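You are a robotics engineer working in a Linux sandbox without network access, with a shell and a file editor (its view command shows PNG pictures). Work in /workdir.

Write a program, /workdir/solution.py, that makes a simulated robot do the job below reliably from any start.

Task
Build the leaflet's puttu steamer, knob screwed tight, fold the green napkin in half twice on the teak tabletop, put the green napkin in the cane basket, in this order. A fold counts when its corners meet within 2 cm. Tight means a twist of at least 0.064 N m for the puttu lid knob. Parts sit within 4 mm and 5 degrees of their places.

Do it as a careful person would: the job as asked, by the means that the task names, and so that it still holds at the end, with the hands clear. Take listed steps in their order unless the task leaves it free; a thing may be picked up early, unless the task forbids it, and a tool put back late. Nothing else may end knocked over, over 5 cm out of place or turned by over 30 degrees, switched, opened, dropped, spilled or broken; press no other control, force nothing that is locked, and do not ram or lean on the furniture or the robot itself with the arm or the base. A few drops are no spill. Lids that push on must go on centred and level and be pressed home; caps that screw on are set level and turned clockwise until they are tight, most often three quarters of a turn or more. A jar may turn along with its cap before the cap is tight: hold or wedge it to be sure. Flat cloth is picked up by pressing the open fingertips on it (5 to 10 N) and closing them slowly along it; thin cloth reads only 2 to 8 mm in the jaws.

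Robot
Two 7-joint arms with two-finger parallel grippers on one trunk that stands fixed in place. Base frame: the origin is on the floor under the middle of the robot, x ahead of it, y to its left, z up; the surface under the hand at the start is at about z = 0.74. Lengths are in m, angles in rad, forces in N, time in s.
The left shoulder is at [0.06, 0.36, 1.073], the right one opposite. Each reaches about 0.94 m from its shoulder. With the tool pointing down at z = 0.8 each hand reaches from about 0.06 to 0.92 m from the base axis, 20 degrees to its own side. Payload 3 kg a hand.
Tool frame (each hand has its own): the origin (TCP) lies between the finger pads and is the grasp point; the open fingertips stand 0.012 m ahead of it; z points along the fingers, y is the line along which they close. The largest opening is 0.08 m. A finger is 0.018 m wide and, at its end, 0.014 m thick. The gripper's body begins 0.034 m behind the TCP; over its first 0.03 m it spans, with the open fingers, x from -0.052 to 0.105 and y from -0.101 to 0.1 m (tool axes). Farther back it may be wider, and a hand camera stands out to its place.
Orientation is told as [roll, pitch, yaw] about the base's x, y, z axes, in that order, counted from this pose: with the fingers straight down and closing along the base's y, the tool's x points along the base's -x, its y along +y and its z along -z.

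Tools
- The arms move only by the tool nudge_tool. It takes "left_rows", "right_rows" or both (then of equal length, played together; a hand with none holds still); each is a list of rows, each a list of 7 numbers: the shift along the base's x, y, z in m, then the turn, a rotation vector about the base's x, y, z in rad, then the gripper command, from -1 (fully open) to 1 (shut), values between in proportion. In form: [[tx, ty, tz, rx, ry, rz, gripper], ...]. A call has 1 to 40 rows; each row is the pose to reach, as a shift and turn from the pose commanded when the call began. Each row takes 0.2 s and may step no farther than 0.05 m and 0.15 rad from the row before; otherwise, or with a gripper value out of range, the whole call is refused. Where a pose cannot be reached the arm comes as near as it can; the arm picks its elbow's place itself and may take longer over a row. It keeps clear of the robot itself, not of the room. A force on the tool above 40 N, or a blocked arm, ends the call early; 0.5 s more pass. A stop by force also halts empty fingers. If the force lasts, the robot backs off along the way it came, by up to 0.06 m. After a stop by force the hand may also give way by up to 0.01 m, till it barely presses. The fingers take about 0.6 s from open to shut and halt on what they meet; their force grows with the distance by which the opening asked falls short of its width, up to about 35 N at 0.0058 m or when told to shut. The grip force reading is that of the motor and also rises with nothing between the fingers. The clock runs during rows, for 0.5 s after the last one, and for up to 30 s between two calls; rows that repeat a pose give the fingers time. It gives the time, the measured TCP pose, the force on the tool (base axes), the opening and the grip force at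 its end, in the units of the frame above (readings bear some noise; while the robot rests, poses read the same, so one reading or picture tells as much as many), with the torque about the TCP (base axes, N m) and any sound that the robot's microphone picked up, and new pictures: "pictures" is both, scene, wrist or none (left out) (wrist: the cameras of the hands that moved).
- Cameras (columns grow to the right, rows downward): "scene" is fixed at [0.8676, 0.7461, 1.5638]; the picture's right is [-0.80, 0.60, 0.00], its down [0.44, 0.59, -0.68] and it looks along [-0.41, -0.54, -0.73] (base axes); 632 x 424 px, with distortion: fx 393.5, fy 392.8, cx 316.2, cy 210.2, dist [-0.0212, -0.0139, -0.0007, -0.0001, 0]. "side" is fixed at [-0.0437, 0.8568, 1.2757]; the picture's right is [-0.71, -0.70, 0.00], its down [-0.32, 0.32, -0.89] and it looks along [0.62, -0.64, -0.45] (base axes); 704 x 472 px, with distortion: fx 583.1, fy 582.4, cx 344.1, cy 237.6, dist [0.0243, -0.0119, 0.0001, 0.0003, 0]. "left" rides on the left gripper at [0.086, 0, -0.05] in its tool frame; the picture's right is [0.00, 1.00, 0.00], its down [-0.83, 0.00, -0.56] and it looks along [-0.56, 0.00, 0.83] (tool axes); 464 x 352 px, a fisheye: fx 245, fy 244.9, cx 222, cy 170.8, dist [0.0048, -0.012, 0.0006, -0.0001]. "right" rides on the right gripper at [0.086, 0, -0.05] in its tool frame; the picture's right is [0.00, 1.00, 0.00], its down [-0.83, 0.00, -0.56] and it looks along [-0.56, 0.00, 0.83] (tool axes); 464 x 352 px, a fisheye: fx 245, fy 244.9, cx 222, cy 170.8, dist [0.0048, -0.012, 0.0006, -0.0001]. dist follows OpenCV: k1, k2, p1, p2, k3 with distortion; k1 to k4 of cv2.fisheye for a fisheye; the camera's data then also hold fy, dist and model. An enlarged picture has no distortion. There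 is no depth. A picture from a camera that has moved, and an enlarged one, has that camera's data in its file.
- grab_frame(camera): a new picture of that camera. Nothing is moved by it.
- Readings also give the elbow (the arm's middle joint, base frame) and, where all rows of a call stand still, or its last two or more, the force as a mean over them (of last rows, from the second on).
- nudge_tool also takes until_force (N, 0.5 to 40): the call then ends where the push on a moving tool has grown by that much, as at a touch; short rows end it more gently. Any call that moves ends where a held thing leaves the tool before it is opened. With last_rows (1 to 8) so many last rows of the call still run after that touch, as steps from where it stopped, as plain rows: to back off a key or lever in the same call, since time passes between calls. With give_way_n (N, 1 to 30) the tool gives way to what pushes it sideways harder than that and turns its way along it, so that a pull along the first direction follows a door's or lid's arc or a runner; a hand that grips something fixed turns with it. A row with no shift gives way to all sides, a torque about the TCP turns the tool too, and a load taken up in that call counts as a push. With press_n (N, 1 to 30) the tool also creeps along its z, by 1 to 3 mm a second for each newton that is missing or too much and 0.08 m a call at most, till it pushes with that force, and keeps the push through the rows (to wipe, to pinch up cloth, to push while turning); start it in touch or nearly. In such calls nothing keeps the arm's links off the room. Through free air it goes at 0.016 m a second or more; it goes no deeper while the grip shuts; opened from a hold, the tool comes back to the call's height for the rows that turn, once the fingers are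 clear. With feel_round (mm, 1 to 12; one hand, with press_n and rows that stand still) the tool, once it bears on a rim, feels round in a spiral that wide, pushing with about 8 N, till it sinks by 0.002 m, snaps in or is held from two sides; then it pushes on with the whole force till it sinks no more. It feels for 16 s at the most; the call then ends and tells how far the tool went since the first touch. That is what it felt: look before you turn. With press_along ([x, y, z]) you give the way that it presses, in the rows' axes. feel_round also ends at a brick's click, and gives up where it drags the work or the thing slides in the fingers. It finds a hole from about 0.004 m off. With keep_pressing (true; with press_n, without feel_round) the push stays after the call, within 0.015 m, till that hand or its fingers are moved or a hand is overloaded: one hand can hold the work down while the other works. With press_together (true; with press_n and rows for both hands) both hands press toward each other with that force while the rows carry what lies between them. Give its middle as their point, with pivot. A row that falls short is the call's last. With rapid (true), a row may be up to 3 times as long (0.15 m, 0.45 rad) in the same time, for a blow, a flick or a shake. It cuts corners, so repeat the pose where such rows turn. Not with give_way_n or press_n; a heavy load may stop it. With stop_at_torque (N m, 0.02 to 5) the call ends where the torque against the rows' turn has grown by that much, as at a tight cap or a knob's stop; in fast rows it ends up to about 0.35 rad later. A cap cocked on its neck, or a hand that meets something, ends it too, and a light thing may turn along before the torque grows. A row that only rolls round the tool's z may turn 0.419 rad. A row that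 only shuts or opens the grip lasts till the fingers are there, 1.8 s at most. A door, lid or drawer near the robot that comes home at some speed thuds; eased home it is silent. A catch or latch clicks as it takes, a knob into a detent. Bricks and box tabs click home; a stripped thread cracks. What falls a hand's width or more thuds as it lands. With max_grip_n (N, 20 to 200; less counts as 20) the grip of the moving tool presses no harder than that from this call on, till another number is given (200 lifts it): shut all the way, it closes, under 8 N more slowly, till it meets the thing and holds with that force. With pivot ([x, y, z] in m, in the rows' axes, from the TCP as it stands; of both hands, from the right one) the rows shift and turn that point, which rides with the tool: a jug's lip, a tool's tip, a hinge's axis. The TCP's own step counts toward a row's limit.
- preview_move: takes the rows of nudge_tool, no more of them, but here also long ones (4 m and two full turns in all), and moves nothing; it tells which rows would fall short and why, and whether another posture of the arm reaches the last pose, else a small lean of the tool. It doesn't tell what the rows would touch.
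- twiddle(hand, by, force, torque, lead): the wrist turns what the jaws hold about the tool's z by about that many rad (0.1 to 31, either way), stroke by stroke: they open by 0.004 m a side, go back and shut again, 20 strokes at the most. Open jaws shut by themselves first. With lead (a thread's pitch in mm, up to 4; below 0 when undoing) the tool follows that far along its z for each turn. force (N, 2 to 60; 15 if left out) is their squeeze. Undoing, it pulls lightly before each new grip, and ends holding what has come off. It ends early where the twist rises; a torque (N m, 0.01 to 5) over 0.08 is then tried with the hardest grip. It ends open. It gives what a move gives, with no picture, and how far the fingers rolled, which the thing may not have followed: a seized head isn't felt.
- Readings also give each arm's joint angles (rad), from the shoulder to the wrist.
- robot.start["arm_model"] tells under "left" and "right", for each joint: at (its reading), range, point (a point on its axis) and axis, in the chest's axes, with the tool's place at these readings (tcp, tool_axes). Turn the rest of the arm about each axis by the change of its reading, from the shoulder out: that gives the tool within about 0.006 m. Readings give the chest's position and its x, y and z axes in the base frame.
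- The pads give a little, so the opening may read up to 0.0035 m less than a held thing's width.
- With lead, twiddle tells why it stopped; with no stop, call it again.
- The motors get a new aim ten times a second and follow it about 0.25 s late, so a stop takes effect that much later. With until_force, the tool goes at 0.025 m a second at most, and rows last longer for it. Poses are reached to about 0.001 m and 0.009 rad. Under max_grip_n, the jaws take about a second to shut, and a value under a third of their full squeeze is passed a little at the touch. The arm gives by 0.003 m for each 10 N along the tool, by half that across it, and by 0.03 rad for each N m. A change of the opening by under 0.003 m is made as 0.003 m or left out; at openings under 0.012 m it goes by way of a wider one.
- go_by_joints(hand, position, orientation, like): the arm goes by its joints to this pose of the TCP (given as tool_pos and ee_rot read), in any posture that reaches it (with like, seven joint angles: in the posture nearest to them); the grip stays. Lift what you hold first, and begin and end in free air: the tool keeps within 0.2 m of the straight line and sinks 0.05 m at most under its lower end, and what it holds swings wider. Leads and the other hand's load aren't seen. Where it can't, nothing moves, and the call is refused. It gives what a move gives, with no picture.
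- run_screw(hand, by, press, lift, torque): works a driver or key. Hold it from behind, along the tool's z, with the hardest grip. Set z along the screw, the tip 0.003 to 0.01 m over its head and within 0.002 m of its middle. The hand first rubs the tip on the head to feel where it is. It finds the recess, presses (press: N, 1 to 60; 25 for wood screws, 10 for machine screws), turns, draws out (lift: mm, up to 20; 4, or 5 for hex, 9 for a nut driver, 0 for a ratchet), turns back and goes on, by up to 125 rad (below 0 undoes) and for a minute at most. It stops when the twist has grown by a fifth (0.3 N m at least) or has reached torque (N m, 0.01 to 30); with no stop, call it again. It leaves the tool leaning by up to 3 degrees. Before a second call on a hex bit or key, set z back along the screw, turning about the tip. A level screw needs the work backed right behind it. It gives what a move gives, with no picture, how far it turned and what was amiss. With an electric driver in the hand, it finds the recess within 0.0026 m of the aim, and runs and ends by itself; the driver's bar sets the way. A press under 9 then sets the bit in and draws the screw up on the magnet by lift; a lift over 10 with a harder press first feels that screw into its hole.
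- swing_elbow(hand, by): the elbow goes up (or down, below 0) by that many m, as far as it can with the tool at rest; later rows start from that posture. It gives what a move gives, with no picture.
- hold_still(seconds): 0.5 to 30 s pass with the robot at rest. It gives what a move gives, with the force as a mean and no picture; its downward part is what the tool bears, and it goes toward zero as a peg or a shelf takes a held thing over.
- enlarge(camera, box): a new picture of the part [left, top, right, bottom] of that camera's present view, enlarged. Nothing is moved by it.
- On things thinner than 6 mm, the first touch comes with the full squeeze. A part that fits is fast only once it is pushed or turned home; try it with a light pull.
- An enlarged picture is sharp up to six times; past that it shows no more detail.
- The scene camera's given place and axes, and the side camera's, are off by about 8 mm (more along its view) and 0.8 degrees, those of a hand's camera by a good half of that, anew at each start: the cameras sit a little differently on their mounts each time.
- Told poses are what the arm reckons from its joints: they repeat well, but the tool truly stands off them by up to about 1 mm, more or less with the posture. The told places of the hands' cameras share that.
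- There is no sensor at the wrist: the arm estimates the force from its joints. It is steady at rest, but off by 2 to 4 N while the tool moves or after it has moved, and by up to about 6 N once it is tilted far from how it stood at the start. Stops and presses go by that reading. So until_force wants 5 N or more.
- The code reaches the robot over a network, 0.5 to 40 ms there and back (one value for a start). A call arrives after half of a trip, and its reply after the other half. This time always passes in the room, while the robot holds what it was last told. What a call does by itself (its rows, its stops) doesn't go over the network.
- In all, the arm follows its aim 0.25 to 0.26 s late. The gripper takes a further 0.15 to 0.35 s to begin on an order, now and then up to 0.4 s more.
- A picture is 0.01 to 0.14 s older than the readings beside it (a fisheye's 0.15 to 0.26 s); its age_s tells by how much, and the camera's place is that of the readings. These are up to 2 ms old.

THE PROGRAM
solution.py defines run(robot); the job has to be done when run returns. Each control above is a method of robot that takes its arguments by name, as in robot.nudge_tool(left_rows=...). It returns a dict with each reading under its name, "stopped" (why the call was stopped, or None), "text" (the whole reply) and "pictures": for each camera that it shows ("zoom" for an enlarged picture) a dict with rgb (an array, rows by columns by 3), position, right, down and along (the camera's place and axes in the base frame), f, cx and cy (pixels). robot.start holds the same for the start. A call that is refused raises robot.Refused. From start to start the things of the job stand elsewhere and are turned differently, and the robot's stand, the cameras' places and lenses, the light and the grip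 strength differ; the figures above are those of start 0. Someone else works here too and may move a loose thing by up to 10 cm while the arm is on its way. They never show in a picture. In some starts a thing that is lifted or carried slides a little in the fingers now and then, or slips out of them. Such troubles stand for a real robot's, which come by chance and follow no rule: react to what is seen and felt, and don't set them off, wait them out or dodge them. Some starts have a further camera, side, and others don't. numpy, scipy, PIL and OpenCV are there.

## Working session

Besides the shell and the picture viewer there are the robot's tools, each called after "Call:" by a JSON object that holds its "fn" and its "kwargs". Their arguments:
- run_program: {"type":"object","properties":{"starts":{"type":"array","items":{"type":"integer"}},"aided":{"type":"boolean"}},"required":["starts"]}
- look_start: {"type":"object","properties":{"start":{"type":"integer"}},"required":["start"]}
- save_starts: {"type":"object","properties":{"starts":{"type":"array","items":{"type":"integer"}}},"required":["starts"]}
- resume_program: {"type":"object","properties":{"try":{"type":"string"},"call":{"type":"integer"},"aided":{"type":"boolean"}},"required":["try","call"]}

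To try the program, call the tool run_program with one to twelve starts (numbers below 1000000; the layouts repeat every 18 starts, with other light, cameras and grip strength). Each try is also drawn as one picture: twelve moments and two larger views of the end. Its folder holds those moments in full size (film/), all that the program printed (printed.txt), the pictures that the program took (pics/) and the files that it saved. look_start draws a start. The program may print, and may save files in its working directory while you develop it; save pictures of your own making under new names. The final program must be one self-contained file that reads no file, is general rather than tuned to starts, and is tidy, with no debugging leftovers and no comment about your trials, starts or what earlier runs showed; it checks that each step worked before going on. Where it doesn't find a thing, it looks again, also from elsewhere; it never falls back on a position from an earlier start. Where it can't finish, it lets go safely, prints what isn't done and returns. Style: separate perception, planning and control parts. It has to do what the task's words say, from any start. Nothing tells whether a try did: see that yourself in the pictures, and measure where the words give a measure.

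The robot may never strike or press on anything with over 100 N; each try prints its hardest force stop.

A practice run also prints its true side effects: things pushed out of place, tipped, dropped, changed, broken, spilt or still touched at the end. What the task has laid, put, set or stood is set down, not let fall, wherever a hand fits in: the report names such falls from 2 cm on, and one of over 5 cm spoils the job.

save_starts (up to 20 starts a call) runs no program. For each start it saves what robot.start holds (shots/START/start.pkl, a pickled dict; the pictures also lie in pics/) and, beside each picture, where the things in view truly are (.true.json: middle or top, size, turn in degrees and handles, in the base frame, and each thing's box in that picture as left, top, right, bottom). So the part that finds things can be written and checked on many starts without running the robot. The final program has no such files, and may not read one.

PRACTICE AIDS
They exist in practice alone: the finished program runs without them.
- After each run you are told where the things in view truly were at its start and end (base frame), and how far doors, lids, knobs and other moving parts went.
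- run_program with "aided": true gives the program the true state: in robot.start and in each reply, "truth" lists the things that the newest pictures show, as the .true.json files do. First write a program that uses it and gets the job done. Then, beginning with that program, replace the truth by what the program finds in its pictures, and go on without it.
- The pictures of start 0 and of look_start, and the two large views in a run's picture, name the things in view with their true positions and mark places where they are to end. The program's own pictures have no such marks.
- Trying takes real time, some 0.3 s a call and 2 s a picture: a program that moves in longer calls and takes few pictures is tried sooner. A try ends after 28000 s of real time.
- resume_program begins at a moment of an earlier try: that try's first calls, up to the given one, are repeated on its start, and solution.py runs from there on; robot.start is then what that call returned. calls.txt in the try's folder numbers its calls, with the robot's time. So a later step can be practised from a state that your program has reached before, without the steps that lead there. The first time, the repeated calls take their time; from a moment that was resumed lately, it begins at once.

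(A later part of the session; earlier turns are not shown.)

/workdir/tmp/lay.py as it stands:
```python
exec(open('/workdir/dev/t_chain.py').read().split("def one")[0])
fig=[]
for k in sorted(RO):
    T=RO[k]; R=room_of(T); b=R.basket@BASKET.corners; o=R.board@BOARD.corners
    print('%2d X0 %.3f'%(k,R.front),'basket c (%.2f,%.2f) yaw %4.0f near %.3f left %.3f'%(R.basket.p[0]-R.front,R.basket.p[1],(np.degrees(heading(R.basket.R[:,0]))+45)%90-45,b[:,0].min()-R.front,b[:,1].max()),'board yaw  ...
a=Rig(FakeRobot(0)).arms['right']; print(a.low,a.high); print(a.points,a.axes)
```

```bash
cd /workdir; cat tmp/e_c3.py tmp/f_common.py tmp/k_common.py tmp/c_common.py tmp/cl_short.py; for s in 162 164 179; do echo == $s; cut -c1-190 runs/053_start$s/log.txt | tail -32; done
```

```text
STARTS=[162,163,164,166,167,169,172,173,175,176,177,179]
@guarded
def run(P):
    k=STARTS.index(seed(P)); CORNER_INSET[0]=(.02,.034)[k%2]; SH['iron']=k//2%2; TWO_HANDED[0]=k%3==0
    short_survey(P); move_pot(P); F=Folder(P); _imp=F.improve
    def improve(N):
        if SH.get('two'): raise SystemError('enough')
        _imp(N)
    F.improve=improve
    for i in range(12):
        if i>=8 and not F.folds: break
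        try:
            if F.advance(): log('STOWED',dists()[1]); return
        except StepFailed as e: print(e)
        if 'order' in SH: SH['two']=1
    F.look()
def stage(F,tag,E=None,hands=HANDS):
    g=F.rig; E=E or SH['E']; q=(E.inverse()@snap(g))[SH['order']]
    log('    %-7s'%tag,'x',mm(q[:,0]),'y',mm(q[:,1]),'z',mm(q[:,2]),'w',[round(1000*float(g.width(h)),1) for h in hands],'worst',max(mm([norm(a-b) for a,b in itertools.combinations(q,2)])))
_to=Folder.turn_over
def turn_over(F,T):
    g=F.rig; H=T.hang; D=lambda q:np.degrees(heading(q.R[:,0])); c=snap(g); E=along(T.lay.end,-LOOP); q=E.inverse()@c
    side=np.sign(q[:,1].mean()); E=E@frame(vec(0,side*(H.span/2+CORNER_INSET[0]),0),0); SH['E']=E; o=np.argsort(-q[:,0])
    SH['order']=np.r_[o[:2][np.argsort(q[o[:2],2])],o[2:][np.argsort(-q[o[2:],2])]]; SH['open']=next(h for h,s in T.sides.items() if s==side); SH['T']=T
    log(' PLAN turnover span %.3f splay %.1f drag %.2f pick %.0f'%(H.span,H.splay,T.lay.run,D(H.edge)),'open side',SH['open'],side,'inset',CORNER_INSET[0],'#%d'%g.ncall)
    cv2.imwrite(SH['name']+'.png',draw_nap(SH['N'],SH['view'],TRUTH,list(H.points)))
    stage(F,'edge',along(H.edge,LOOP-LOOP_OPENING/2)@frame(vec(0,side*(H.span/2+CORNER_INSET[0]),0),0))
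    try: _to(F,T)
    finally: stage(F,'off'); SH.pop('T')
Folder.turn_over=turn_over
_all=Folder.lifts_all_layers
def lifts(F,T):
    r=_all(F,T); side=T.sides[SH['open']]
    stage(F,'hoist',along(T.start,-.016)@frame(vec(0,side*T.hang.span/2,0),0)); log('    shares',SH.pop('shares',None),r); return r
Folder.lifts_all_layers=lifts
_cs=cloth_share
def cloth_share(v,p):
    r=_cs(v,p); k=SH.setdefault('shares',[]); k.append(round(float(r),2)); name=SH['name']+'_g%d'%len(k); im=cv2.resize(v.rgb[:,:,::-1],None,fx=2,fy=2,interpolation=cv2.INTER_CUBIC)
    cv2.polylines(im,[cv2.convexHull((2*v.project(p)).astype(np.int32))],True,(0,0,255)); cv2.imwrite(name+'.png',im[100:600,200:700]); keep(name,v); return r
_br=Folder.brush_out
def brush(F,T):
    g=F.rig; stage(F,'placed'); _br(F,T); stage(F,'swept'); on=-T.lay.end.R[:,0]
    g.follow({h:[g.pose(h).raised(.025)] for h in HANDS},speed=.1,rest=2); stage(F,'raised')
    def at(x,z): return {h:p[0] for h,p in T.hands([along(T.lay.end,x,z)],T.hang.span).items()}
    if SH['iron']==0:
        g.follow({h:[at(-.045,.03)[h],at(-.045,.005)[h]] for h in HANDS},speed=.08); g.bear_down(HANDS,12); g.wait(.5)
    else:
        g.opening.update(left=.013,right=.013); g.follow({h:[at(-.002,.03)[h]] for h in HANDS},speed=.08,rest=2)
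        g.follow({h:[at(-.002,.006)[h]] for h in HANDS},speed=.08); g.bear_down(HANDS,6); F.work_jaws(HANDS,[.02,.028,.036,.044,.05,.05],on)
    stage(F,'iron%d'%SH['iron'])
Folder.brush_out=brush
_stow=Folder.stow
def stow(F,N):
    SH['stow']=1
    try: _stow(F,N)
    finally: SH.pop('stow')
Folder.stow=stow
def rel(F,tag,R):
    c=snap(F.rig); stage(F,tag,Pose(c[SH['order'][3]],R))
_co2=Folder.carry_out
def carry_out(F,C):
    if 'stow' not in SH: return _co2(F,C)
    SH['C']=C; rel(F,'before',C.hang.edge.R)
    try: _co2(F,C)
    finally: rel(F,'after',C.lay.end.R); SH.pop('C')
Folder.carry_out=carry_out
_low2=Folder.lower
def lower2(F,C,d):
    if 'C' in SH:
        mid=np.mean([F.rig.pose(h).p for h in C.sides],0); stage(F,'hangs',Pose(mid,C.lay.end.R)); zoom_at(F.rig,SH['name']+'_h',mid-UP*.08,.16)
    _low2(F,C,d)
    if 'C' in SH: rel(F,'laid',C.lay.end.R)
Folder.lower=lower2
_tl=table_lays
def table_lays(room,*a): return _tl(replace(room,parts={POT:room.parts[POT]}),*a)
def corners(): return np.array(TRUTH['green napkin']['own_corners'])
def snap(g):
    g.call('grab_frame',camera='scene'); return corners()
mm=lambda x:np.round(1000*np.asarray(x)).astype(int).tolist()
def wrist(g,name,hands=HANDS,box=(110,90,340,350)):
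    for h in hands: cv2.imwrite(name+h[0]+'.png',g.call('enlarge',camera=h,box=list(box))['pictures']['zoom']['rgb'][:,:,::-1])
def spread(c): return sorted(mm([norm(c[i]-c[j]) for i,j in itertools.combinations(range(4),2)]))
SH={'n':0}
def dists():
    c=np.array(TRUTH['green napkin']['own_corners']); return c,sorted(round(1000*norm(c[i]-c[j])) for i,j in itertools.combinations(range(4),2))
_look=Folder.look
def look(F):
    KEEP[0]=False; N=_look(F); SH['n']+=1; name=SH['name']='n%02d'%SH['n']; SH['N']=N; SH['view']=F.view; keep(name,F.view); extra=''
    c,d=dists() if 'green napkin' in TRUTH else (None,None)
    if N.is_folded(0) and c is not None:
        S=Sheet(N); ideal=S.place(SQUARE*HALF); k=[int(np.argmin(norm(c-p))) for p in ideal]
        extra='sheet '+' '.join('%d:s%.0f/d%.0f/z%.0f'%(k[i],1000*s,1000*norm(level(c[k[i]]-ideal[i])),1000*(c[k[i],2]-F.room.floor(c[k[i]]))-1) for i,s in sorted(enumerate(S.shortfall(SQUARE*HALF)),key=lambda e:k[e[0]]))
    cv2.imwrite(name+'.png',draw_nap(N,F.view,TRUTH))
    if F.folds: zoom_at(F.rig,name+'_s',N.middle,.24 if len(F.folds)<2 else .14)
    log('LOOK',name,'share %.2f'%N.share,'folds',len(F.folds),int(N.is_folded(len(F.folds))),'d',d,'rect',np.round(bounding_rectangle(N.outline)[1],3),extra,'#%d'%F.rig.ncall,'t',F.rig.readings['time'],'real %.0f'%(time.time()-T0)); return N
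Folder.look=look
_co=Folder.carry_out
def carry_out(F,C):
    name=SH['name']; H=C.hang; im=draw_nap(SH['N'],SH['view'],TRUTH,list(H.points)); D=lambda q:np.degrees(heading(q.R[:,0]))
    kind='plough' if C.lay.plough else 'stow' if H.pinned else 'fold' if H.length<.2 else 'one' if not H.span else 'thru' if H.slack>.041 else 'hem'
    log(' PLAN',kind,'span %.3f'%H.span,'pick %.0f'%D(H.edge),'end',C.lay.end.p[:2]-[F.room.front,0],'ang %.0f sweep %.0f run %.2f'%(D(C.lay.end),np.degrees(C.sweep),C.lay.run),C.sides)
    cv2.putText(im,'%s %.0f>%.0f'%(kind,D(H.edge),D(C.lay.end)),(90,im.shape[0]-8),0,.8,(255,255,255),2); cv2.imwrite(name+'.png',im)
    _co(F,C)
Folder.carry_out=carry_out
_taut=Folder.draw_taut
def taut(s,c):
    r=_taut(s,c); log('  taut %.3f -> %.3f'%(c.hang.span,r)); return r
Folder.draw_taut=taut
_pinch=Folder.pinch
def pinch(s,c):
    try: _pinch(s,c)
    finally: log('  pinch',[s.rig.width(h) for h in c.sides],'z',[round(1000*float(s.rig.pose(h).p[2]-c.picks[h].p[2]),1) for h in c.sides],'#%d'%s.rig.ncall)
Folder.pinch=pinch
def short_survey(P):
    R=P.room; o=P.overlook()
    V=P.look_round(R.board @ (BOARD.corners * (1.15, 1.5, 1)), 0.02, (0.42, 0.38, 0.46), (1.2, 1.35, 1.05), 3)
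    board=fit({BOARD:R.board},[o]+V,(.012,.008,.005,.003,.002,.0015),mount=P.mount)[BOARD]
    vars(R).update(vars(find_room(o)), board=board, napkin=rough_napkin(o)); R.parts={S:tpose(S) for S in PARTS}
    log('mount',P.mount.error*1000,'front',R.front)
def move_pot(P):
    g=P.rig; R=P.room; L='left'; site=building_site(P.space()); S=P.space([POT]); pot=R.parts[POT]
    ys=ALL_ROUND; a=[Pose(pot.p+UP*.091,pointing_down(y)) for y in ys]; b=[Pose(site+UP*.091,pointing_down(y)) for y in ys]
    ea,eb=S.ease(L,a,.05)[0],S.ease(L,b,.05)[0]; i=np.argmax(np.minimum(ea,eb))
    g.jaws([L],.01); P.travel(L,a[i].raised(.06)); g.move(L,a[i],speed=.08); g.jaws([L],.03,.04,.05,.08)
    g.move(L,a[i].raised(.15)); g.move(L,b[i].raised(.15)); g.move(L,b[i].raised(.015)); g.follow({L:[b[i].raised(-.015)]},until_force=6)
    g.jaws([L],.015); g.move(L,b[i].raised(.12)); g.jaws([L],.08)
    R.parts[POT]=Pose(site,np.eye(3))
def print(*a): log('PRINT',*a); builtins.print(*a)
KEEP=[False]
def seed(P): return int(os.getcwd().split('start')[-1])
== 162
  #123 t=218.3 nudge_tool right hand out of reach, approached as far as the arm can: row 5 (row 5: the arm is stretched; short by 0.003 m and 0.0 rad)
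  #125 t=221.1 nudge_tool right hand out of reach, approached as far as the arm can: row 2 (row 2: the arm is stretched; short by 0.029 m and 0.0 rad)
LOOK n04 share 0.49 folds 1 1 d [8, 11, 342, 347, 348, 353] rect [0.355 0.185]  #132 t 230.7 real 719
 PLAN turnover span 0.145 splay 0.0 drag 0.00 pick -14 open side right -1.0 inset 0.02 #133
    edge    x [-5, 0, -347, -353] y [6, 4, 1, 11] z [-1, 4, -1, -1] w [80.0, 80.0] worst 353
  pinch [0.0055, 0.002] z [-2.0, -1.5] #149
    hoist   x [45, 0, -294, -299] y [17, -17, -18, -7] z [-1, 54, -1, -1] w [5.5, 2.0] worst 345
    shares [0.0, 0.22] False
    off     x [357, 333, 8, 3] y [17, 10, 6, 16] z [-1, 2, -1, -1] w [79.8, 80.0] worst 354
PRINT a layer stayed on the table
LOOK n05 share 0.48 folds 1 1 d [11, 25, 325, 330, 349, 354] rect [0.355 0.189]  #173 t 274.6 real 870
 PLAN turnover span 0.148 splay 0.0 drag 0.00 pick 165 open side right 1.0 inset 0.02 #174
    edge    x [-1, -6, -331, -355] y [-15, -5, -9, -16] z [-1, -1, 2, -1] w [79.8, 80.0] worst 354
  #188 t=291.9 nudge_tool stopped in row 5 (left hand): the force on the tool passed its limit at 40 N (the readings are from after the stop); the commanded pose is now the measured one
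  pinch [0.0032, 0.0038] z [-1.6, -1.1] #189
    hoist   x [2, 2, -273, -292] y [5, 13, 13, 10] z [54, 56, 4, -1] w [3.2, 3.8] worst 300
    shares [0.0, 0.0] True
    placed  x [36, 36, 18, 9] y [-15, -7, 0, -3] z [5, 7, 7, -1] w [3.2, 3.8] worst 30
    swept   x [2, -2, 14, 6] y [-14, -6, 1, -3] z [4, 5, -1, -1] w [40.3, 39.7] worst 20
    raised  x [9, 4, 14, 6] y [-14, -7, 1, -3] z [14, 13, -1, -1] w [40.3, 39.7] worst 22
    iron0   x [2, -3, 13, 6] y [-14, -6, 1, -3] z [0, -2, -1, -2] w [40.3, 40.0] worst 18
    off     x [7, 2, 14, 7] y [-14, -6, 1, -3] z [12, 11, -1, -1] w [80.0, 79.8] worst 21
LOOK n06 share 0.25 folds 2 1 d [8, 10, 14, 17, 18, 21] rect [0.192 0.183]  #221 t 327.4 real 1065
    before  x [0, -5, 6, 0] y [-11, -3, 4, 0] z [13, 12, 0, 0] w [80.0, 79.8] worst 21
 PLAN stow span 0.149 pick 168 end [ 0.1368 -0.3025] ang 173 sweep 5 run 0.21 {'left': -1, 'right': 1}
  pinch [0.0023, 0.009] z [-1.1, -1.1] #244
    hangs   x [7, 11, 15, 16] y [51, 43, 70, 71] z [-154, -169, -172, -176] w [2.3, 7.8] worst 30
    laid    x [5, 23, -8, 0] y [-7, -47, 0, 0] z [4, 1, 3, 0] w [2.3, 7.8] worst 56
    after   x [5, 27, -7, 0] y [-3, -44, 0, 0] z [3, 1, 3, 0] w [80.0, 80.0] worst 56
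LOOK n07 share 0.25 folds 2 1 d [7, 8, 13, 46, 51, 56] rect [0.185 0.182]  #270 t 381.1 real 1266
STOWED [7, 8, 13, 46, 51, 56]
end t 383.1 real 1270
== 164
  #85 t=153.1 nudge_tool stopped in row 4 (left hand): the force on the tool changed by as much as was asked; the commanded pose now lies on the row's line, as far along as the tool got
  taut 0.253 -> 0.253
LOOK n03 share 0.93 folds 0 1 d [332, 345, 347, 348, 483, 487] rect [0.355 0.353] sheet 0:s7/d5/z0 1:s6/d2/z0 2:s10/d10/z6 3:s10/d15/z1 #103 t 175.9 real 525
 PLAN fold span 0.313 pick -15 end [0.267  0.0187] ang -68 sweep -53 run 0.28 {'left': 1, 'right': -1}
  pinch [0.0018, 0.0018] z [0.0, -0.1] #118
LOOK n04 share 0.49 folds 1 1 d [5, 10, 353, 355, 355, 356] rect [0.357 0.182]  #138 t 228.2 real 687
 PLAN turnover span 0.142 splay 0.0 drag 0.12 pick -156 open side left -1.0 inset 0.02 #139
    edge    x [-1, -2, -357, -356] y [-1, 4, 5, 15] z [-1, -1, 0, -1] w [80.0, 80.0] worst 356
  pinch [0.0067, 0.0053] z [-1.9, -2.1] #158
    hoist   x [0, 0, -311, -309] y [-20, -17, -21, -11] z [55, 52, -1, -1] w [4.8, 5.1] worst 316
    shares [0.97] False
    off     x [309, 302, 10, 11] y [30, 34, -8, 2] z [-59, -61, -1, -1] w [79.8, 80.0] worst 307
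PRINT a layer stayed on the table
LOOK n05 share 0.44 folds 1 1 d [8, 9, 299, 301, 305, 307] rect [0.349 0.182]  #181 t 272.7 real 867
PRINT the hands have no room for the second fold
LOOK n06 share 0.44 folds 0 0 d [8, 9, 299, 301, 305, 307] rect [0.349 0.181]  #184 t 276.3 real 873
Traceback (most recent call last):
  File "solution.py", line 2653, in run
    try: f(P)
         ~^^^
  File "solution.py", line 2816, in run
    if F.advance(): log('STOWED',dists()[1]); return
       ~~~~~~~~~^^
  File "solution.py", line 2605, in advance
    (self.improve, self.fold_again, self.stow)[len(self.folds)](napkin)
    ~~~~~~~~~~~~~~~~~~~~~~~~~~~~~~~~~~~~~~~~~~~~~~~~~~~~~~~~~~~^^^^^^^^
  File "solution.py", line 2810, in improve
    if SH.get('two'): raise SystemError('enough')
                      ^^^^^^^^^^^^^^^^^^^^^^^^^^^
SystemError: enough

end t 276.3 real 873
== 179
    shares [0.0, 0.1] True
    placed  x [36, 42, 8, 4] y [-20, -13, -13, -9] z [5, 5, 4, 7] w [3.1, 2.3] worst 38
    swept   x [1, -1, 7, 3] y [-13, -2, -3, -1] z [5, 6, -1, 0] w [39.8, 40.0] worst 13
    raised  x [7, 6, 7, 3] y [-13, -4, -3, -1] z [15, 16, 0, 1] w [39.8, 40.0] worst 19
    iron1   x [14, 2, 10, 6] y [-13, 0, -2, 2] z [17, 8, 0, 2] w [49.7, 49.3] worst 22
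    off     x [11, 5, 9, 5] y [-7, 1, -1, 3] z [14, 11, 0, 1] w [79.6, 79.6] worst 18
LOOK n09 share 0.25 folds 2 1 d [5, 10, 11, 12, 16, 18] rect [0.185 0.181]  #292 t 445.5 real 1363
    before  x [9, 0, 5, 0] y [-8, -2, -2, 0] z [13, 10, -1, 0] w [79.6, 79.6] worst 18
 PLAN stow span 0.000 pick -2 end [ 0.2319 -0.2163] ang 2 sweep 4 run 0.21 {'left': 1}
  pinch [0.0025] z [-0.7] #308
    hangs   x [-19, 8, 70, 45] y [60, 54, 19, 73] z [-160, -174, -168, -171] w [2.5, 79.6] worst 98
    laid    x [-17, -23, 51, 0] y [-33, -35, -61, 0] z [14, 5, 1, 0] w [2.5, 79.6] worst 79
    after   x [-14, -21, 56, 0] y [-35, -37, -61, 0] z [13, 6, 0, 0] w [80.0, 79.6] worst 83
LOOK n10 share 0.24 folds 2 0 d [10, 40, 43, 76, 81, 83] rect [0.206 0.186]  #325 t 483.4 real 1489
PRINT Fold 2 is not neat and has to be made again.
PRINT Fold 1 is not neat and has to be made again.
Traceback (most recent call last):
  File "solution.py", line 2653, in run
    try: f(P)
         ~^^^
  File "solution.py", line 2816, in run
    if F.advance(): log('STOWED',dists()[1]); return
       ~~~~~~~~~^^
  File "solution.py", line 2605, in advance
    (self.improve, self.fold_again, self.stow)[len(self.folds)](napkin)
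    ~~~~~~~~~~~~~~~~~~~~~~~~~~~~~~~~~~~~~~~~~~~~~~~~~~~~~~~~~~~^^^^^^^^
  File "solution.py", line 2810, in improve
    if SH.get('two'): raise SystemError('enough')
                      ^^^^^^^^^^^^^^^^^^^^^^^^^^^
SystemError: enough

end t 483.4 real 1489
```

```bash
cd /workdir; for d in runs/053_*; do echo == $d $(grep -c "PLAN" $d/log.txt); grep -A9 "PLAN turnover" $d/log.txt | grep -v "^LOOK\|edge  \|raised\|iron" | cut -c1-170 | head -14; done | grep -v "^--" | head -90
```

```text
== runs/053_start162 6
 PLAN turnover span 0.145 splay 0.0 drag 0.00 pick -14 open side right -1.0 inset 0.02 #133
  pinch [0.0055, 0.002] z [-2.0, -1.5] #149
    hoist   x [45, 0, -294, -299] y [17, -17, -18, -7] z [-1, 54, -1, -1] w [5.5, 2.0] worst 345
    shares [0.0, 0.22] False
    off     x [357, 333, 8, 3] y [17, 10, 6, 16] z [-1, 2, -1, -1] w [79.8, 80.0] worst 354
PRINT a layer stayed on the table
 PLAN turnover span 0.148 splay 0.0 drag 0.00 pick 165 open side right 1.0 inset 0.02 #174
  #188 t=291.9 nudge_tool stopped in row 5 (left hand): the force on the tool passed its limit at 40 N (the readings are from after the stop); the commanded pose is now t
  pinch [0.0032, 0.0038] z [-1.6, -1.1] #189
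    hoist   x [2, 2, -273, -292] y [5, 13, 13, 10] z [54, 56, 4, -1] w [3.2, 3.8] worst 300
    shares [0.0, 0.0] True
    placed  x [36, 36, 18, 9] y [-15, -7, 0, -3] z [5, 7, 7, -1] w [3.2, 3.8] worst 30
    swept   x [2, -2, 14, 6] y [-14, -6, 1, -3] z [4, 5, -1, -1] w [40.3, 39.7] worst 20
== runs/053_start163 5
 PLAN turnover span 0.132 splay 0.2 drag 0.12 pick -178 open side left -1.0 inset 0.034 #170
  #186 t=309.0 nudge_tool stopped in row 4 (left hand): the force on the tool passed its limit at 40 N (the readings are from after the stop); the commanded pose is now t
  pinch [0.003, 0.0023] z [-1.0, -1.6] #187
    hoist   x [3, 1, -314, -310] y [-26, -5, -9, -18] z [58, 60, 12, 3] w [1.9, 2.3] worst 321
    shares [1.0] False
  #204 t=332.7 nudge_tool left hand out of reach, approached as far as the arm can: row 3 (row 3: the arm would meet the other arm; short by 0.021 m and 0.0 rad)
    off     x [346, 338, -5, 0] y [14, 36, 12, 5] z [-7, 5, 12, 3] w [80.2, 80.2] worst 352
PRINT a layer stayed on the table
== runs/053_start164 4
 PLAN turnover span 0.142 splay 0.0 drag 0.12 pick -156 open side left -1.0 inset 0.02 #139
  pinch [0.0067, 0.0053] z [-1.9, -2.1] #158
    hoist   x [0, 0, -311, -309] y [-20, -17, -21, -11] z [55, 52, -1, -1] w [4.8, 5.1] worst 316
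    shares [0.97] False
    off     x [309, 302, 10, 11] y [30, 34, -8, 2] z [-59, -61, -1, -1] w [79.8, 80.0] worst 307
PRINT a layer stayed on the table
PRINT the hands have no room for the second fold
== runs/053_start166 6
 PLAN turnover span 0.141 splay 0.0 drag 0.00 pick -15 open side right -1.0 inset 0.034 #157
  pinch [0.002, 0.0086] z [-0.5, -1.6] #176
    hoist   x [0, 6, -298, -295] y [-6, -30, -7, -35] z [77, 52, 5, 0] w [2.0, 2.7] worst 309
    shares [0.0, 0.0] True
    placed  x [36, 42, 13, 16] y [27, 3, 24, -2] z [32, 7, 4, -1] w [2.0, 2.7] worst 48
    swept   x [-1, 2, 10, 14] y [25, 4, 25, -2] z [2, -1, 0, -1] w [40.2, 40.6] worst 31
    off     x [-3, 4, 9, 17] y [23, -2, 24, -4] z [1, 3, 0, -1] w [80.0, 79.6] worst 33
== runs/053_start167 8
== runs/053_start169 8
== runs/053_start172 0
== runs/053_start173 8
== runs/053_start175 8
== runs/053_start176 8
== runs/053_start177 6
 PLAN turnover span 0.148 splay 0.2 drag 0.00 pick -0 open side left 1.0 inset 0.02 #129
  pinch [0.011, 0.0022] z [-0.9, -2.1] #148
    hoist   x [33, 3, -296, -303] y [-5, 11, 13, 8] z [13, 74, 0, -1] w [11.0, 2.0] worst 337
    shares [0.35] False
    off     x [337, 350, 12, 5] y [-24, -5, 2, -3] z [12, 15, 0, -1] w [80.0, 80.0] worst 345
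PRINT a layer stayed on the table
 PLAN turnover span 0.148 splay 0.0 drag 0.04 pick 179 open side left -1.0 inset 0.02 #172
  #187 t=293.2 nudge_tool stopped in row 1 (left hand): the force on the tool passed its limit at 40 N (the readings are from after the stop); the commanded pose is now t
  pinch [0.0045, 0.0027] z [-1.0, -0.8] #188
    hoist   x [2, 0, -298, -286] y [-15, -6, -24, -5] z [53, 72, 15, 12] w [4.5, 2.7] worst 305
    shares [0.0, 0.0] True
    placed  x [36, 36, -1, 12] y [7, 16, -2, 17] z [8, 27, 16, 12] w [4.5, 2.7] worst 42
    swept   x [-12, -11, -14, 2] y [9, 4, 0, 20] z [7, 0, -1, -1] w [39.8, 40.0] worst 26
== runs/053_start179 9
 PLAN turnover span 0.131 splay 0.1 drag 0.04 pick -162 open side left -1.0 inset 0.034 #201
  #214 t=361.3 nudge_tool stopped in row 1 (left hand): the force on the tool passed its limit at 40 N (the readings are from after the stop); the commanded pose is now t
  #215 t=361.9 nudge_tool stopped in row 1 (left hand): the force on the tool passed its limit at 40 N (the readings are from after the stop); the commanded pose is now t
  #217 t=364.7 nudge_tool stopped in row 8 (left hand): the arm was blocked (arm near the other arm); the commanded pose is now the measured one
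  pinch [0.0075, 0.0042] z [-1.1, -1.5] #220
    hoist   x [3, 36, -311, -318] y [-33, -6, -20, -12] z [78, 3, -1, -1] w [7.4, 4.2] worst 354
    shares [0.27] False
    off     x [353, 349, -1, -9] y [11, 17, 7, 16] z [2, 2, -1, -1] w [79.6, 80.0] worst 362
PRINT a layer stayed on the table
 PLAN turnover span 0.132 splay 0.0 drag 0.04 pick 16 open side left 1.0 inset 0.034 #245
  pinch [0.003, 0.0023] z [-1.1, -1.3] #261
    hoist   x [0, 6, -306, -311] y [15, 22, 16, 19] z [52, 51, 2, 3] w [3.0, 2.3] worst 320
    shares [0.0, 0.1] True
```

```bash
cd /workdir; cat src/42_clearance.py src/30_napkin.py; python tmp/lay.py | head -22
```

```text
# ---------------------------------------------------------------------------
# Planning: room for the hand and the arm
# ---------------------------------------------------------------------------

ARM_BALLS = 8


def hand_boxes(opening):
    """The gripper as boxes (low corner, high corner) in the tool frame; the four of the fingers come first."""
    half = opening / 2
    boxes = []
    for side in (-1, 1):
        boxes.append([(-0.009, side * half, -0.008), (0.009, side * (half + 0.014), FINGERTIP)])
        boxes.append([(-0.011, side * half, -0.034), (0.011, side * (half + 0.027), -0.008)])
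    boxes += [[(-0.03, -0.102, -0.11), (0.03, 0.102, -0.034)], [(-0.053, -0.04, -0.11), (0.107, 0.04, -0.034)],
              [(-0.06, -0.06, -0.25), (0.06, 0.06, -0.11)]]
    return np.sort(np.array(boxes), axis=1)


def hand_clearance(poses, boxes, points, most=0.03):
    """For each pose, the least distance from the boxes to the points."""
    room = np.full(len(poses), most)
    middles, halves = boxes.mean(axis=1).astype(np.float32), (np.diff(boxes, axis=1)[:, 0] / 2).astype(np.float32)
    for i, pose in enumerate(poses):
        local = ((points - pose.p) @ pose.R).astype(np.float32)
        local = local[((local > boxes[:, 0].min(axis=0) - most) & (local < boxes[:, 1].max(axis=0) + most)).all(axis=1)]
        if len(local):
            outside = np.abs(local[:, None] - middles) - halves
            room[i] = min(most, (norm(np.maximum(outside, 0)) + np.minimum(outside.max(axis=2), 0)).min())
    return room


def arm_balls(arm, joints):
    """The arm from the elbow to the fingers as balls, the hand's last: centres for each row of joint angles, and radii."""
    p, R, points, axes = arm.forward(joints)
    elbow, wrist, side = points[:, 3], points[:, 4], axes[:, 5]
    balls = [(wrist + share * (elbow - wrist) + offset * side, radius) for share, offset, radius in (
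        (1.0, 0.0, 0.075), (0.75, 0.0, 0.075), (0.5, 0.02, 0.062), (0.25, 0.05, 0.062), (0.0, 0.065, 0.062), (0.0, -0.025, 0.062))]
    balls += [(p + R @ vec(*place), radius) for *place, radius in (
        (0, 0, -0.24, 0.055), (0, 0, -0.18, 0.055), (0, 0.035, -0.125, 0.05), (0, -0.035, -0.125, 0.05),
        (0, 0, -0.07, 0.038), (0, 0.07, -0.07, 0.038), (0, -0.07, -0.07, 0.038), (0.086, 0, -0.055, 0.026),
        (0, 0.03, -0.012, 0.022), (0, -0.03, -0.012, 0.022))]
    return np.stack([centre for centre, _ in balls], axis=1), np.array([radius for _, radius in balls])


def gap_between(first, second):
    """The least gap between two sets of balls, row by row."""
    (a, a_radii), (b, b_radii) = first, second
    return (norm(a[:, :, None] - b[:, None]) - a_radii[:, None] - b_radii).min(axis=(1, 2))


class Space:
    """Judges hand poses by their ease: 1 where there is room to spare, below 0 where the pose cannot be taken."""

    def __init__(self, arms, room, without=()):
        self.arms, self.room = arms, room
        self.points = room.obstacles(without)
        self.tree = cKDTree(self.points)

    def parked(self, hand):
        return Pose(vec(0.4, 0.55, 1.13) if hand == "left" else vec(0.38, self.room.ends[0] + 0.18, 1.05), pointing_down())

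    def hand_room(self, poses, opening, most=0.03):
        boxes = hand_boxes(opening)
        corners = np.array([corner for box in boxes[4:] for corner in itertools.product(*box.T)])
        corners = np.array([pose @ corners for pose in poses])
        to_room = np.minimum(corners[..., 2] - self.room.floor(corners), self.room.to_walls(corners) - 0.02).min(axis=1)
        return np.minimum(hand_clearance(poses, boxes, self.points, most), to_room)

    def arm_room(self, hand, joints):
        centres, radii = arm_balls(self.arms[hand], joints)
        to_things = np.minimum(self.tree.query(centres, distance_upper_bound=0.15)[0], centres[..., 2] - TABLE)
        return (np.minimum(self.room.to_walls(centres), to_things) - radii)[:, :ARM_BALLS].min(axis=1)

    def ease(self, hand, poses, opening, berth=0.012):
        """The ease of each pose, and the joint angles for it."""
        joints, margin = self.arms[hand].solve(poses)
        ease = np.minimum((margin - 0.02) / 0.15, self.arm_room(hand, joints) / 0.03).clip(None, 1)
        open_ones = np.flatnonzero(ease > 0)
        if len(open_ones):
            room = self.hand_room([poses[i] for i in open_ones], opening, berth + 0.002)
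            ease[open_ones] = np.minimum(ease[open_ones], (room - 0.002) / berth)
        return ease, joints

    def mutual_ease(self, joints, least_gap=-0.002):
        """The ease that the two arms leave each other, for rows of joint angles {hand: rows}."""
        return ((gap_between(*(arm_balls(self.arms[hand], joints[hand]) for hand in HANDS)) - least_gap) / 0.03).clip(None, 1)

    def lone_ease(self, hand, poses, opening, berth=0.012):
        """As ease, while the other hand is parked."""
        ease, joints = self.ease(hand, poses, opening, berth)
        idle = self.arms[other(hand)].solve([self.parked(other(hand))])[0]
        return np.minimum(ease, self.mutual_ease({hand: joints, other(hand): idle}, 0.012)), joints

    def path_ease(self, paths, opening):
        """The least ease along the paths {hand: poses}, which are to be followed without a change of posture."""
        solved = {hand: (self.ease if len(paths) == 2 else self.lone_ease)(hand, path, opening) for hand, path in paths.items()}
        joints = {hand: rows for hand, (_, rows) in solved.items()}
        if max(np.abs(np.diff(rows, axis=0)).max() for rows in joints.values()) > 1.5:
            return -1.0
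        return min([ease.min() for ease, _ in solved.values()] + ([self.mutual_ease(joints).min()] if len(paths) == 2 else []))

    def relaxed(self, hand, pose, least_lean=0.0):
        """The pose leaned so that the wrist is within easy reach and before the shelf; the higher the hand, the more it may lean."""
        shoulder = self.arms[hand].shoulder
        outward = level(pose.p - shoulder)
        wrist = shoulder + unit(outward) * np.clip(norm(outward), 0.36, 0.7 - 0.35 * max(0.0, pose.p[2] - 1.0))
        if pose.p[2] > SHELF_UNDERSIDE - 0.42:
            wrist[0] = min(wrist[0], self.room.front + SHELF_SETBACK - 0.14)
        lean = level(pose.p - wrist) / 0.22
        most = np.clip(4 * (pose.p[2] - TABLE - 0.04), least_lean, 0.8)
        return pose.nudged(np.r_[0, 0, 0, np.cross(unit(lean), UP) * min(norm(lean), most)])

    def lifted(self, hand, pose, height):
        """The pose raised to at least that height, and kept off the shoulder, where the arm could not fold enough."""
        rise = max(0.0, height - pose.p[2])
        outward = level(pose.p - 0.2 * pose.axis - self.arms[hand].shoulder)
        return pose.shifted(UP * rise + unit(outward) * np.clip(0.33 - norm(outward), 0, rise / 2))

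    def is_short_way(self, hand, start, goal, joints):
        """Whether the hand can go straight to a near goal with room to spare, and the arm's posture has not strayed."""
        if norm(goal.p - start.p) > 0.2 or norm(turn_vector(goal.R @ start.R.T)) > 2.2:
            return False
        ease, angles = self.lone_ease(hand, [start.blend(goal, share) for share in np.linspace(0, 1, 12)], FULL_OPENING, 0.02)
        return ease[1:-1].min() > 0.5 and np.abs(np.diff(np.r_[[joints], angles], axis=0)).max() < 0.4

    def route(self, hand, start, goal, opening):
        """The lowest poses over start and goal between which the arm can swing by its joints."""
        arm, routes = self.arms[hand], []
        for height in np.arange(0.88, 1.2, 0.06):
            ends = [self.lifted(hand, pose, height) for pose in (start, goal)]
            joints, margins = arm.solve(ends)
            between = np.linspace(*joints, 14)[1:-1]
            poses = [Pose(p, R) for p, R in zip(*arm.forward(between)[:2])]
            room = min(self.arm_room(hand, between).min(), self.hand_room(poses, opening, 0.05).min())
            routes.append((min(room, 0.04) - (margins[1] < 0) - 0.5 * (margins[0] < 0), ends))
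            if routes[-1][0] >= 0.04:
                break
        return max(routes, key=lambda route: route[0])[1]


# ---------------------------------------------------------------------------
# Planning: where to look from
# ---------------------------------------------------------------------------

LOOKER = "left"
ALL_ROUND = np.arange(24) * np.pi / 12


def viewpoint(point, distance, yaw, elevation, above_axis=0.2):
    """The tool pose from which the hand camera sees the point a little above its axis, clear of the fingers."""
    R = turn(UP * yaw) @ turn(vec(0, elevation - np.pi / 2 + CAMERA_SLANT - above_axis, 0)) @ FINGERS_DOWN
    sight = vec(-np.sin(CAMERA_SLANT - above_axis), 0, np.cos(CAMERA_SLANT - above_axis))
    return Pose(point - R @ (distance * sight + CAMERA_MOUNT), R)


def sight_angles(tool, points):
    """The angles (to the right, downward) at which the hand camera sees the points."""
    local = (tool.inverse() @ points - CAMERA_MOUNT) @ turn(vec(0, -CAMERA_SLANT, 0))
    off_axis = np.arctan2(norm(local[:, :2]), local[:, 2])
    return unit(local[:, 1::-1] * (1, -1)) * off_axis[:, None]


def share_in_sight(tool, points):
    right, down = sight_angles(tool, points).T
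    return np.mean((np.abs(right) < 0.85) & (down > -0.67) & (down < 0.28))


def plan_look(space, joints, points, distances, elevations, yaws):
    """The easiest pose from which the looking hand sees the points; joints are its present angles."""
    middle = (points.min(axis=0) + points.max(axis=0)) / 2
    options = list(itertools.product(enumerate(distances), enumerate(elevations), yaws))
    poses = [viewpoint(middle, distance, yaw, elevation) for (_, distance), (_, elevation), yaw in options]
    if not poses:
        raise StepFailed("there is no side left from which to look")
    ease, angles = space.lone_ease(LOOKER, poses, FULL_OPENING, 0.025)
    ranks = np.array([first + second for (first, _), (second, _), _ in options])
    shown = np.array([share_in_sight(pose, points) for pose in poses])
    score = np.where(ease > 0, np.minimum(ease, 0.7) + 3 * shown - 0.1 * ranks - 0.03 * np.abs(angles - joints).max(axis=1), -np.inf)
    if not np.isfinite(score.max()):
        raise StepFailed(f"there is no place from which to look at {np.round(middle, 2)}")
    return poses[np.argmax(score)]


# ---------------------------------------------------------------------------
# Perception: the napkin
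# ---------------------------------------------------------------------------

NAPKIN_SIDE = 0.36
HALF = NAPKIN_SIDE / 2
PLAID_STRIPE, PLAID_PERIOD = 0.011, 0.05
OUTLINE_STEP = 0.002
CORNER_TOLERANCE = 0.017
SQUARE = np.array([(1, -1), (1, 1), (-1, 1), (-1, -1)])


@dataclass(frozen=True, eq=False)
class Tip:
    """A point of the outline that sticks out, the two edges that leave it, and how much it looks like a corner."""
    index: int
    p: np.ndarray
    edges: np.ndarray
    likeness: float

    @property
    def may_be_corner(self):
        return self.likeness > 0.5 or self.edges[0] @ self.edges[1] > 0

    @property
    def inward(self):
        return unit(self.edges.sum(axis=0))


def is_green(plan):
    return plan.morph(plan.seen & (plan.yellowness > 0.35) & (plan.warmth < 0.3), cv2.MORPH_OPEN, 0.003)


def napkin_patch(plan):
    body = largest_patch(plan.morph(is_green(plan), cv2.MORPH_CLOSE, 0.021))
    if body.sum() * plan.step ** 2 < 0.004:
        raise StepFailed("the napkin is not in sight")
    return body


def rough_napkin(view):
    """Points round the napkin, wherever on the table the view shows it; none where it does not."""
    plan = whole_table(view)
    try:
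        return plan.outline(napkin_patch(plan))[::10]
    except StepFailed:
        return np.empty((0, 3))


def cloth_share(view, points):
    """The share of these points of the teak that the view shows to be covered."""
    return np.mean(sample(view.colours[..., WARMTH], view.project(points)) < LEAST_WARMTH)


def evenly_spaced(loop, spacing):
    loop = ndimage.gaussian_filter1d(loop, 1.0, axis=0, mode="wrap")
    loop = np.r_[loop, loop[:1]]
    along = np.r_[0, np.cumsum(norm(np.diff(loop, axis=0)))]
    return np.stack([np.interp(np.arange(0, along[-1], spacing), along, values) for values in loop.T], axis=1)


class Napkin:
    """The napkin as it lies; its outline runs anticlockwise."""

    def __init__(self, plan, front):
        self.plan = plan
        body = napkin_patch(plan)
        cloth = plan.seen & (plan.warmth < LEAST_WARMTH) & plan.morph(body, cv2.MORPH_DILATE, 0.025) & (body | (plan.grid[..., 0] > front + 0.004))
        self.mask = largest_patch(plan.morph(cloth, cv2.MORPH_OPEN, 0.003) | body)
        self.share = self.mask.sum() * plan.step ** 2 / NAPKIN_SIDE ** 2
        self.whole = not (plan.morph(self.mask, cv2.MORPH_DILATE, 0.007) & ~np.pad(plan.seen[1:-1, 1:-1], 1)).any()
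        self.stripes = np.clip(1.25 - 1.5 * plan.yellowness / np.percentile(plan.yellowness[body], 65), 0, 1) * self.mask
        self.outline = evenly_spaced(plan.outline(self.mask), OUTLINE_STEP)
        self.middle = plan.grid[self.mask].mean(axis=0)
        self.tangents = unit(np.roll(self.outline, -6, axis=0) - np.roll(self.outline, 6, axis=0))

    def run(self, index, steps):
        return np.take(self.outline, index + np.asarray(steps), axis=0, mode="wrap")

    def tips(self):
        ahead, behind = np.roll(self.outline, -12, axis=0) - self.outline, np.roll(self.outline, 12, axis=0) - self.outline
        sharpness = np.where(np.cross(ahead, behind)[:, 2] > 0, (unit(ahead) * unit(behind)).sum(axis=1), -1)
        peaks = (sharpness > -0.85) & (sharpness == ndimage.maximum_filter1d(sharpness, 17, mode="wrap"))
        return [self.tip_at(i) for i in np.flatnonzero(peaks)]

    def tip_at(self, index):
        runs = [self.run(index, way * np.arange(3, 24)) for way in (1, -1)]
        edges = np.array([unit(run[-8:].mean(axis=0) - run[:8].mean(axis=0)) for run in runs])
        first, second = (run.mean(axis=0) for run in runs)
        meeting = first + edges[0] * np.linalg.lstsq(edges.T, second - first, rcond=None)[0][0]
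        point = meeting if norm(meeting - self.outline[index]) < 0.006 else self.outline[index]
        return Tip(index, point, edges, self.corner_likeness(point, edges))

    def corner_likeness(self, point, edges):
        """How well the plaid at a tip matches that of a corner which lies flat (1 at best)."""
        u, v = np.meshgrid(*[np.arange(0.003, 0.056, 0.002)] * 2)
        patch = point + u[..., None] * edges[0] + v[..., None] * edges[1]
        stripes, inside = self.plan.at(self.stripes, patch), self.plan.at(self.mask, patch)
        best = 0.0
        for first, second in itertools.product(np.arange(0.021, 0.039, 0.002), repeat=2):
            pattern = np.maximum(np.abs(u - first) < PLAID_STRIPE / 2, np.abs(v - second) < PLAID_STRIPE / 2)
            best = max(best, np.corrcoef(pattern.ravel(), stripes.ravel() + 1e-9 * u.ravel())[0, 1])
        return best * inside.mean() * np.clip(2 - 2 * abs(edges[0] @ edges[1]) / 0.8, 0, 1)

    def hem(self):
        """For each point of the outline, whether a stripe keeps beside it as it does along a hem."""
        depths = np.arange(0.006, 0.056, 0.002)
        across = self.plan.at(self.stripes, self.outline[:, None] + depths[:, None] * np.cross(UP, self.tangents)[:, None])
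        across = ndimage.median_filter(across, size=(17, 1), mode="wrap")
        likeness = np.array([across[:, np.abs(depths - margin) < 0.0035].mean(axis=1) - 2 * across[:, np.abs(depths - margin) > 0.009].mean(axis=1)
                             for margin in (0.022, 0.025, 0.032, 0.035)])
        steady = ndimage.grey_opening(likeness, size=(1, 23), mode="wrap").max(axis=0) > 0.3
        return ndimage.grey_closing(steady, size=13, mode="wrap")

    def is_folded(self, times):
        """Whether the outline is the rectangle that so many folds leave."""
        sides = bounding_rectangle(self.outline)[1]
        expected = vec(NAPKIN_SIDE if times < 2 else HALF, NAPKIN_SIDE if times < 1 else HALF)
        return bool(self.share * NAPKIN_SIDE ** 2 > 0.88 * sides.prod() and (sides > 0.87 * expected).all() and (sides < expected + 0.02).all())

    def corners_round(self, facing):
        """The corners of a folded napkin, anticlockwise; the first two end the side that faces the x of that frame."""
        middle = bounding_rectangle(self.outline)[0]
        middle = frame(middle.p, heading(facing.R[:, 0]) + wrap(4 * (heading(middle.R[:, 0]) - heading(facing.R[:, 0]))) / 4)
        corners = []
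        for signs in SQUARE:
            local = (middle.inverse() @ self.outline)[:, :2] * signs
            depths = local.max(axis=0) - local
            beside = [(depths[:, 1 - axis] > 0.008) & (depths[:, 1 - axis] < 0.045) & (depths[:, axis] < 0.06) for axis in (0, 1)]
            corners.append([*(signs * [np.percentile(local[near, axis], 75) if near.any() else local[:, axis].max() for axis, near in enumerate(beside)]), 0])
        return middle @ np.array(corners)


class Sheet:
    """A napkin that lies about flat, measured by its plaid.

    Cloth coordinates run along the stripes from their middle crossing. `shortfall` tells, for points all round
    the hem, how much cloth is missing there because it is turned over or under.
    """

    def __init__(self, napkin):
        plan, wave = napkin.plan, 2 * np.pi / PLAID_PERIOD
        points, weights = plan.grid[napkin.mask][::11], napkin.stripes[napkin.mask][::11]
        angles = np.radians(np.arange(180))
        strength = np.abs((weights - weights.mean()) @ np.exp(1j * wave * points[:, :2] @ [np.cos(angles), np.sin(angles)]))
        self.frame = frame(napkin.middle, angles[np.argmax(strength[:90] + strength[90:])])
        self.steps = np.arange(-0.23, 0.23, 0.002)
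        local = np.dstack([*np.meshgrid(self.steps, self.steps, indexing="ij"), np.zeros((len(self.steps),) * 2)])
        stripes = plan.at((napkin.stripes - 0.3).clip(0) * plan.morph(napkin.mask, cv2.MORPH_ERODE, 0.013), self.frame @ local)
        self.warp = np.zeros_like(local)
        for axis, along in enumerate(((1, 9), (9, 1))):
            phases = ndimage.gaussian_filter(ndimage.grey_opening(stripes, along) * np.exp(-1j * wave * local[..., axis]), 8, truncate=8)
            self.warp[..., axis] = (np.angle(phases.sum()) + np.angle(phases / phases.sum())) / wave
        outline = self.frame.inverse() @ napkin.outline
        outline = (outline + self.warp_at(outline))[:, :2]
        middles = []
        for axis in (0, 1):
            reaches = vec(*(np.percentile(way * outline[way * outline[:, axis] > np.abs(outline[:, 1 - axis]), axis], 80) for way in (1, -1)))
            middles.append(min((-0.005, 0.005), key=lambda shift: np.sqrt(np.abs(reaches - (HALF + shift, HALF - shift))).sum()))
        self.centre = np.array(middles)
        self.seen = cKDTree(outline - self.centre)

    def warp_at(self, local):
        cells = np.clip(np.round((local[..., :2] - self.steps[0]) / 0.002).astype(int), 0, len(self.steps) - 1)
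        return self.warp[cells[..., 0], cells[..., 1]]

    def place(self, coordinates):
        """Where the cloth with these coordinates, counted from the napkin's middle, lies or would lie if it were flat."""
        local = np.insert(self.centre + coordinates, 2, 0.0, axis=-1)
        return self.frame @ (local - self.warp_at(local - self.warp_at(local)))

    def shortfall(self, coordinates):
        return self.seen.query(coordinates)[0]

    @property
    def faults(self):
        """For each corner, whether it is turned over or under."""
        return self.shortfall(SQUARE * HALF) > CORNER_TOLERANCE


 0 X0 0.295 basket c (0.19,-0.31) yaw   -7 near 0.051 left -0.170 board yaw   2 right 0.225 near 0.028 lane 0.395 leaflet (0.46,0.38)  15 wall -0.77 [0.25, 0.25, 0.035]
 1 X0 0.345 basket c (0.17,-0.17) yaw   13 near 0.016 left -0.015 board yaw  -1 right 0.404 near 0.026 lane 0.419 leaflet (0.47,0.62)  14 wall -0.57 [0.25, 0.25, 0.035]
 2 X0 0.345 basket c (0.21,-0.25) yaw  -11 near 0.059 left -0.106 board yaw  -3 right 0.253 near 0.022 lane 0.360 leaflet (0.50,0.43)  -4 wall -0.72 [0.25, 0.25, 0.035]
 3 X0 0.295 basket c (0.23,-0.28) yaw    6 near 0.098 left -0.146 board yaw   0 right 0.271 near 0.016 lane 0.417 leaflet (0.50,0.45)  16 wall -0.72 [0.25, 0.25, 0.035]
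 4 X0 0.245 basket c (0.17,-0.27) yaw   13 near 0.022 left -0.120 board yaw   1 right 0.304 near 0.019 lane 0.424 leaflet (0.44,0.51)  -7 wall -0.67 [0.25, 0.25, 0.035]
 5 X0 0.395 basket c (0.26,-0.13) yaw  -17 near 0.100 left 0.024 board yaw   1 right 0.385 near 0.013 lane 0.361 leaflet (0.41,0.60)  -5 wall -0.62 [0.25, 0.25, 0.035]
 6 X0 0.295 basket c (0.19,-0.30) yaw    4 near 0.054 left -0.165 board yaw  -4 right 0.208 near 0.010 lane 0.373 leaflet (0.42,0.42)   0 wall -0.77 [0.25, 0.25, 0.035]
 7 X0 0.345 basket c (0.18,-0.09) yaw   10 near 0.032 left 0.059 board yaw   2 right 0.427 near 0.017 lane 0.368 leaflet (0.42,0.63)   0 wall -0.57 [0.25, 0.25, 0.035]
 8 X0 0.345 basket c (0.17,-0.17) yaw    4 near 0.041 left -0.036 board yaw  -1 right 0.363 near 0.018 lane 0.399 leaflet (0.49,0.57)  -2 wall -0.62 [0.25, 0.25, 0.035]
 9 X0 0.345 basket c (0.19,-0.24) yaw    2 near 0.058 left -0.111 board yaw   4 right 0.313 near 0.022 lane 0.424 leaflet (0.49,0.49)  -6 wall -0.67 [0.25, 0.25, 0.035]
10 X0 0.295 basket c (0.15,-0.14) yaw   -8 near 0.008 left 0.006 board yaw   1 right 0.435 near 0.028 lane 0.429 leaflet (0.49,0.61) -15 wall -0.57 [0.25, 0.25, 0.035]
11 X0 0.345 basket c (0.21,-0.13) yaw    1 near 0.081 left -0.004 board yaw  -2 right 0.346 near 0.019 lane 0.350 leaflet (0.43,0.55)   0 wall -0.62 [0.25, 0.25, 0.035]
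12 X0 0.245 basket c (0.19,-0.33) yaw    0 near 0.061 left -0.202 board yaw   0 right 0.272 near 0.030 lane 0.474 leaflet (0.46,0.43)   9 wall -0.72 [0.25, 0.25, 0.035]
13 X0 0.295 basket c (0.17,-0.22) yaw  -13 near 0.024 left -0.067 board yaw   2 right 0.305 near 0.027 lane 0.372 leaflet (0.46,0.51) -16 wall -0.67 [0.25, 0.25, 0.035]
14 X0 0.345 basket c (0.25,-0.15) yaw    1 near 0.119 left -0.026 board yaw  -2 right 0.427 near 0.018 lane 0.453 leaflet (0.43,0.63)   0 wall -0.57 [0.25, 0.25, 0.035]
15 X0 0.245 basket c (0.20,-0.16) yaw   32 near 0.024 left 0.015 board yaw  10 right 0.349 near 0.011 lane 0.334 leaflet (0.49,0.58)  -3 wall -0.62 [0.25, 0.25, 0.035]
16 X0 0.295 basket c (0.21,-0.27) yaw    3 near 0.076 left -0.135 board yaw   2 right 0.320 near 0.020 lane 0.455 leaflet (0.43,0.49)   3 wall -0.67 [0.25, 0.25, 0.035]
17 X0 0.245 basket c (0.17,-0.22) yaw    1 near 0.043 left -0.090 board yaw   0 right 0.372 near 0.030 lane 0.462 leaflet (0.42,0.58)   3 wall -0.62 [0.25, 0.25, 0.035]
[-2.8623 -1.7279 -2.8623  0.1047 -2.8623 -0.576  -3.6477] [2.8623 1.7279 2.8623 3.0369 2.8623 3.1241 2.0769]
[[ 0.0602 -0.3599  1.073 ]
 [ 0.0602 -0.3599  1.073 ]
 [ 0.0961 -0.3484  1.3867]
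```

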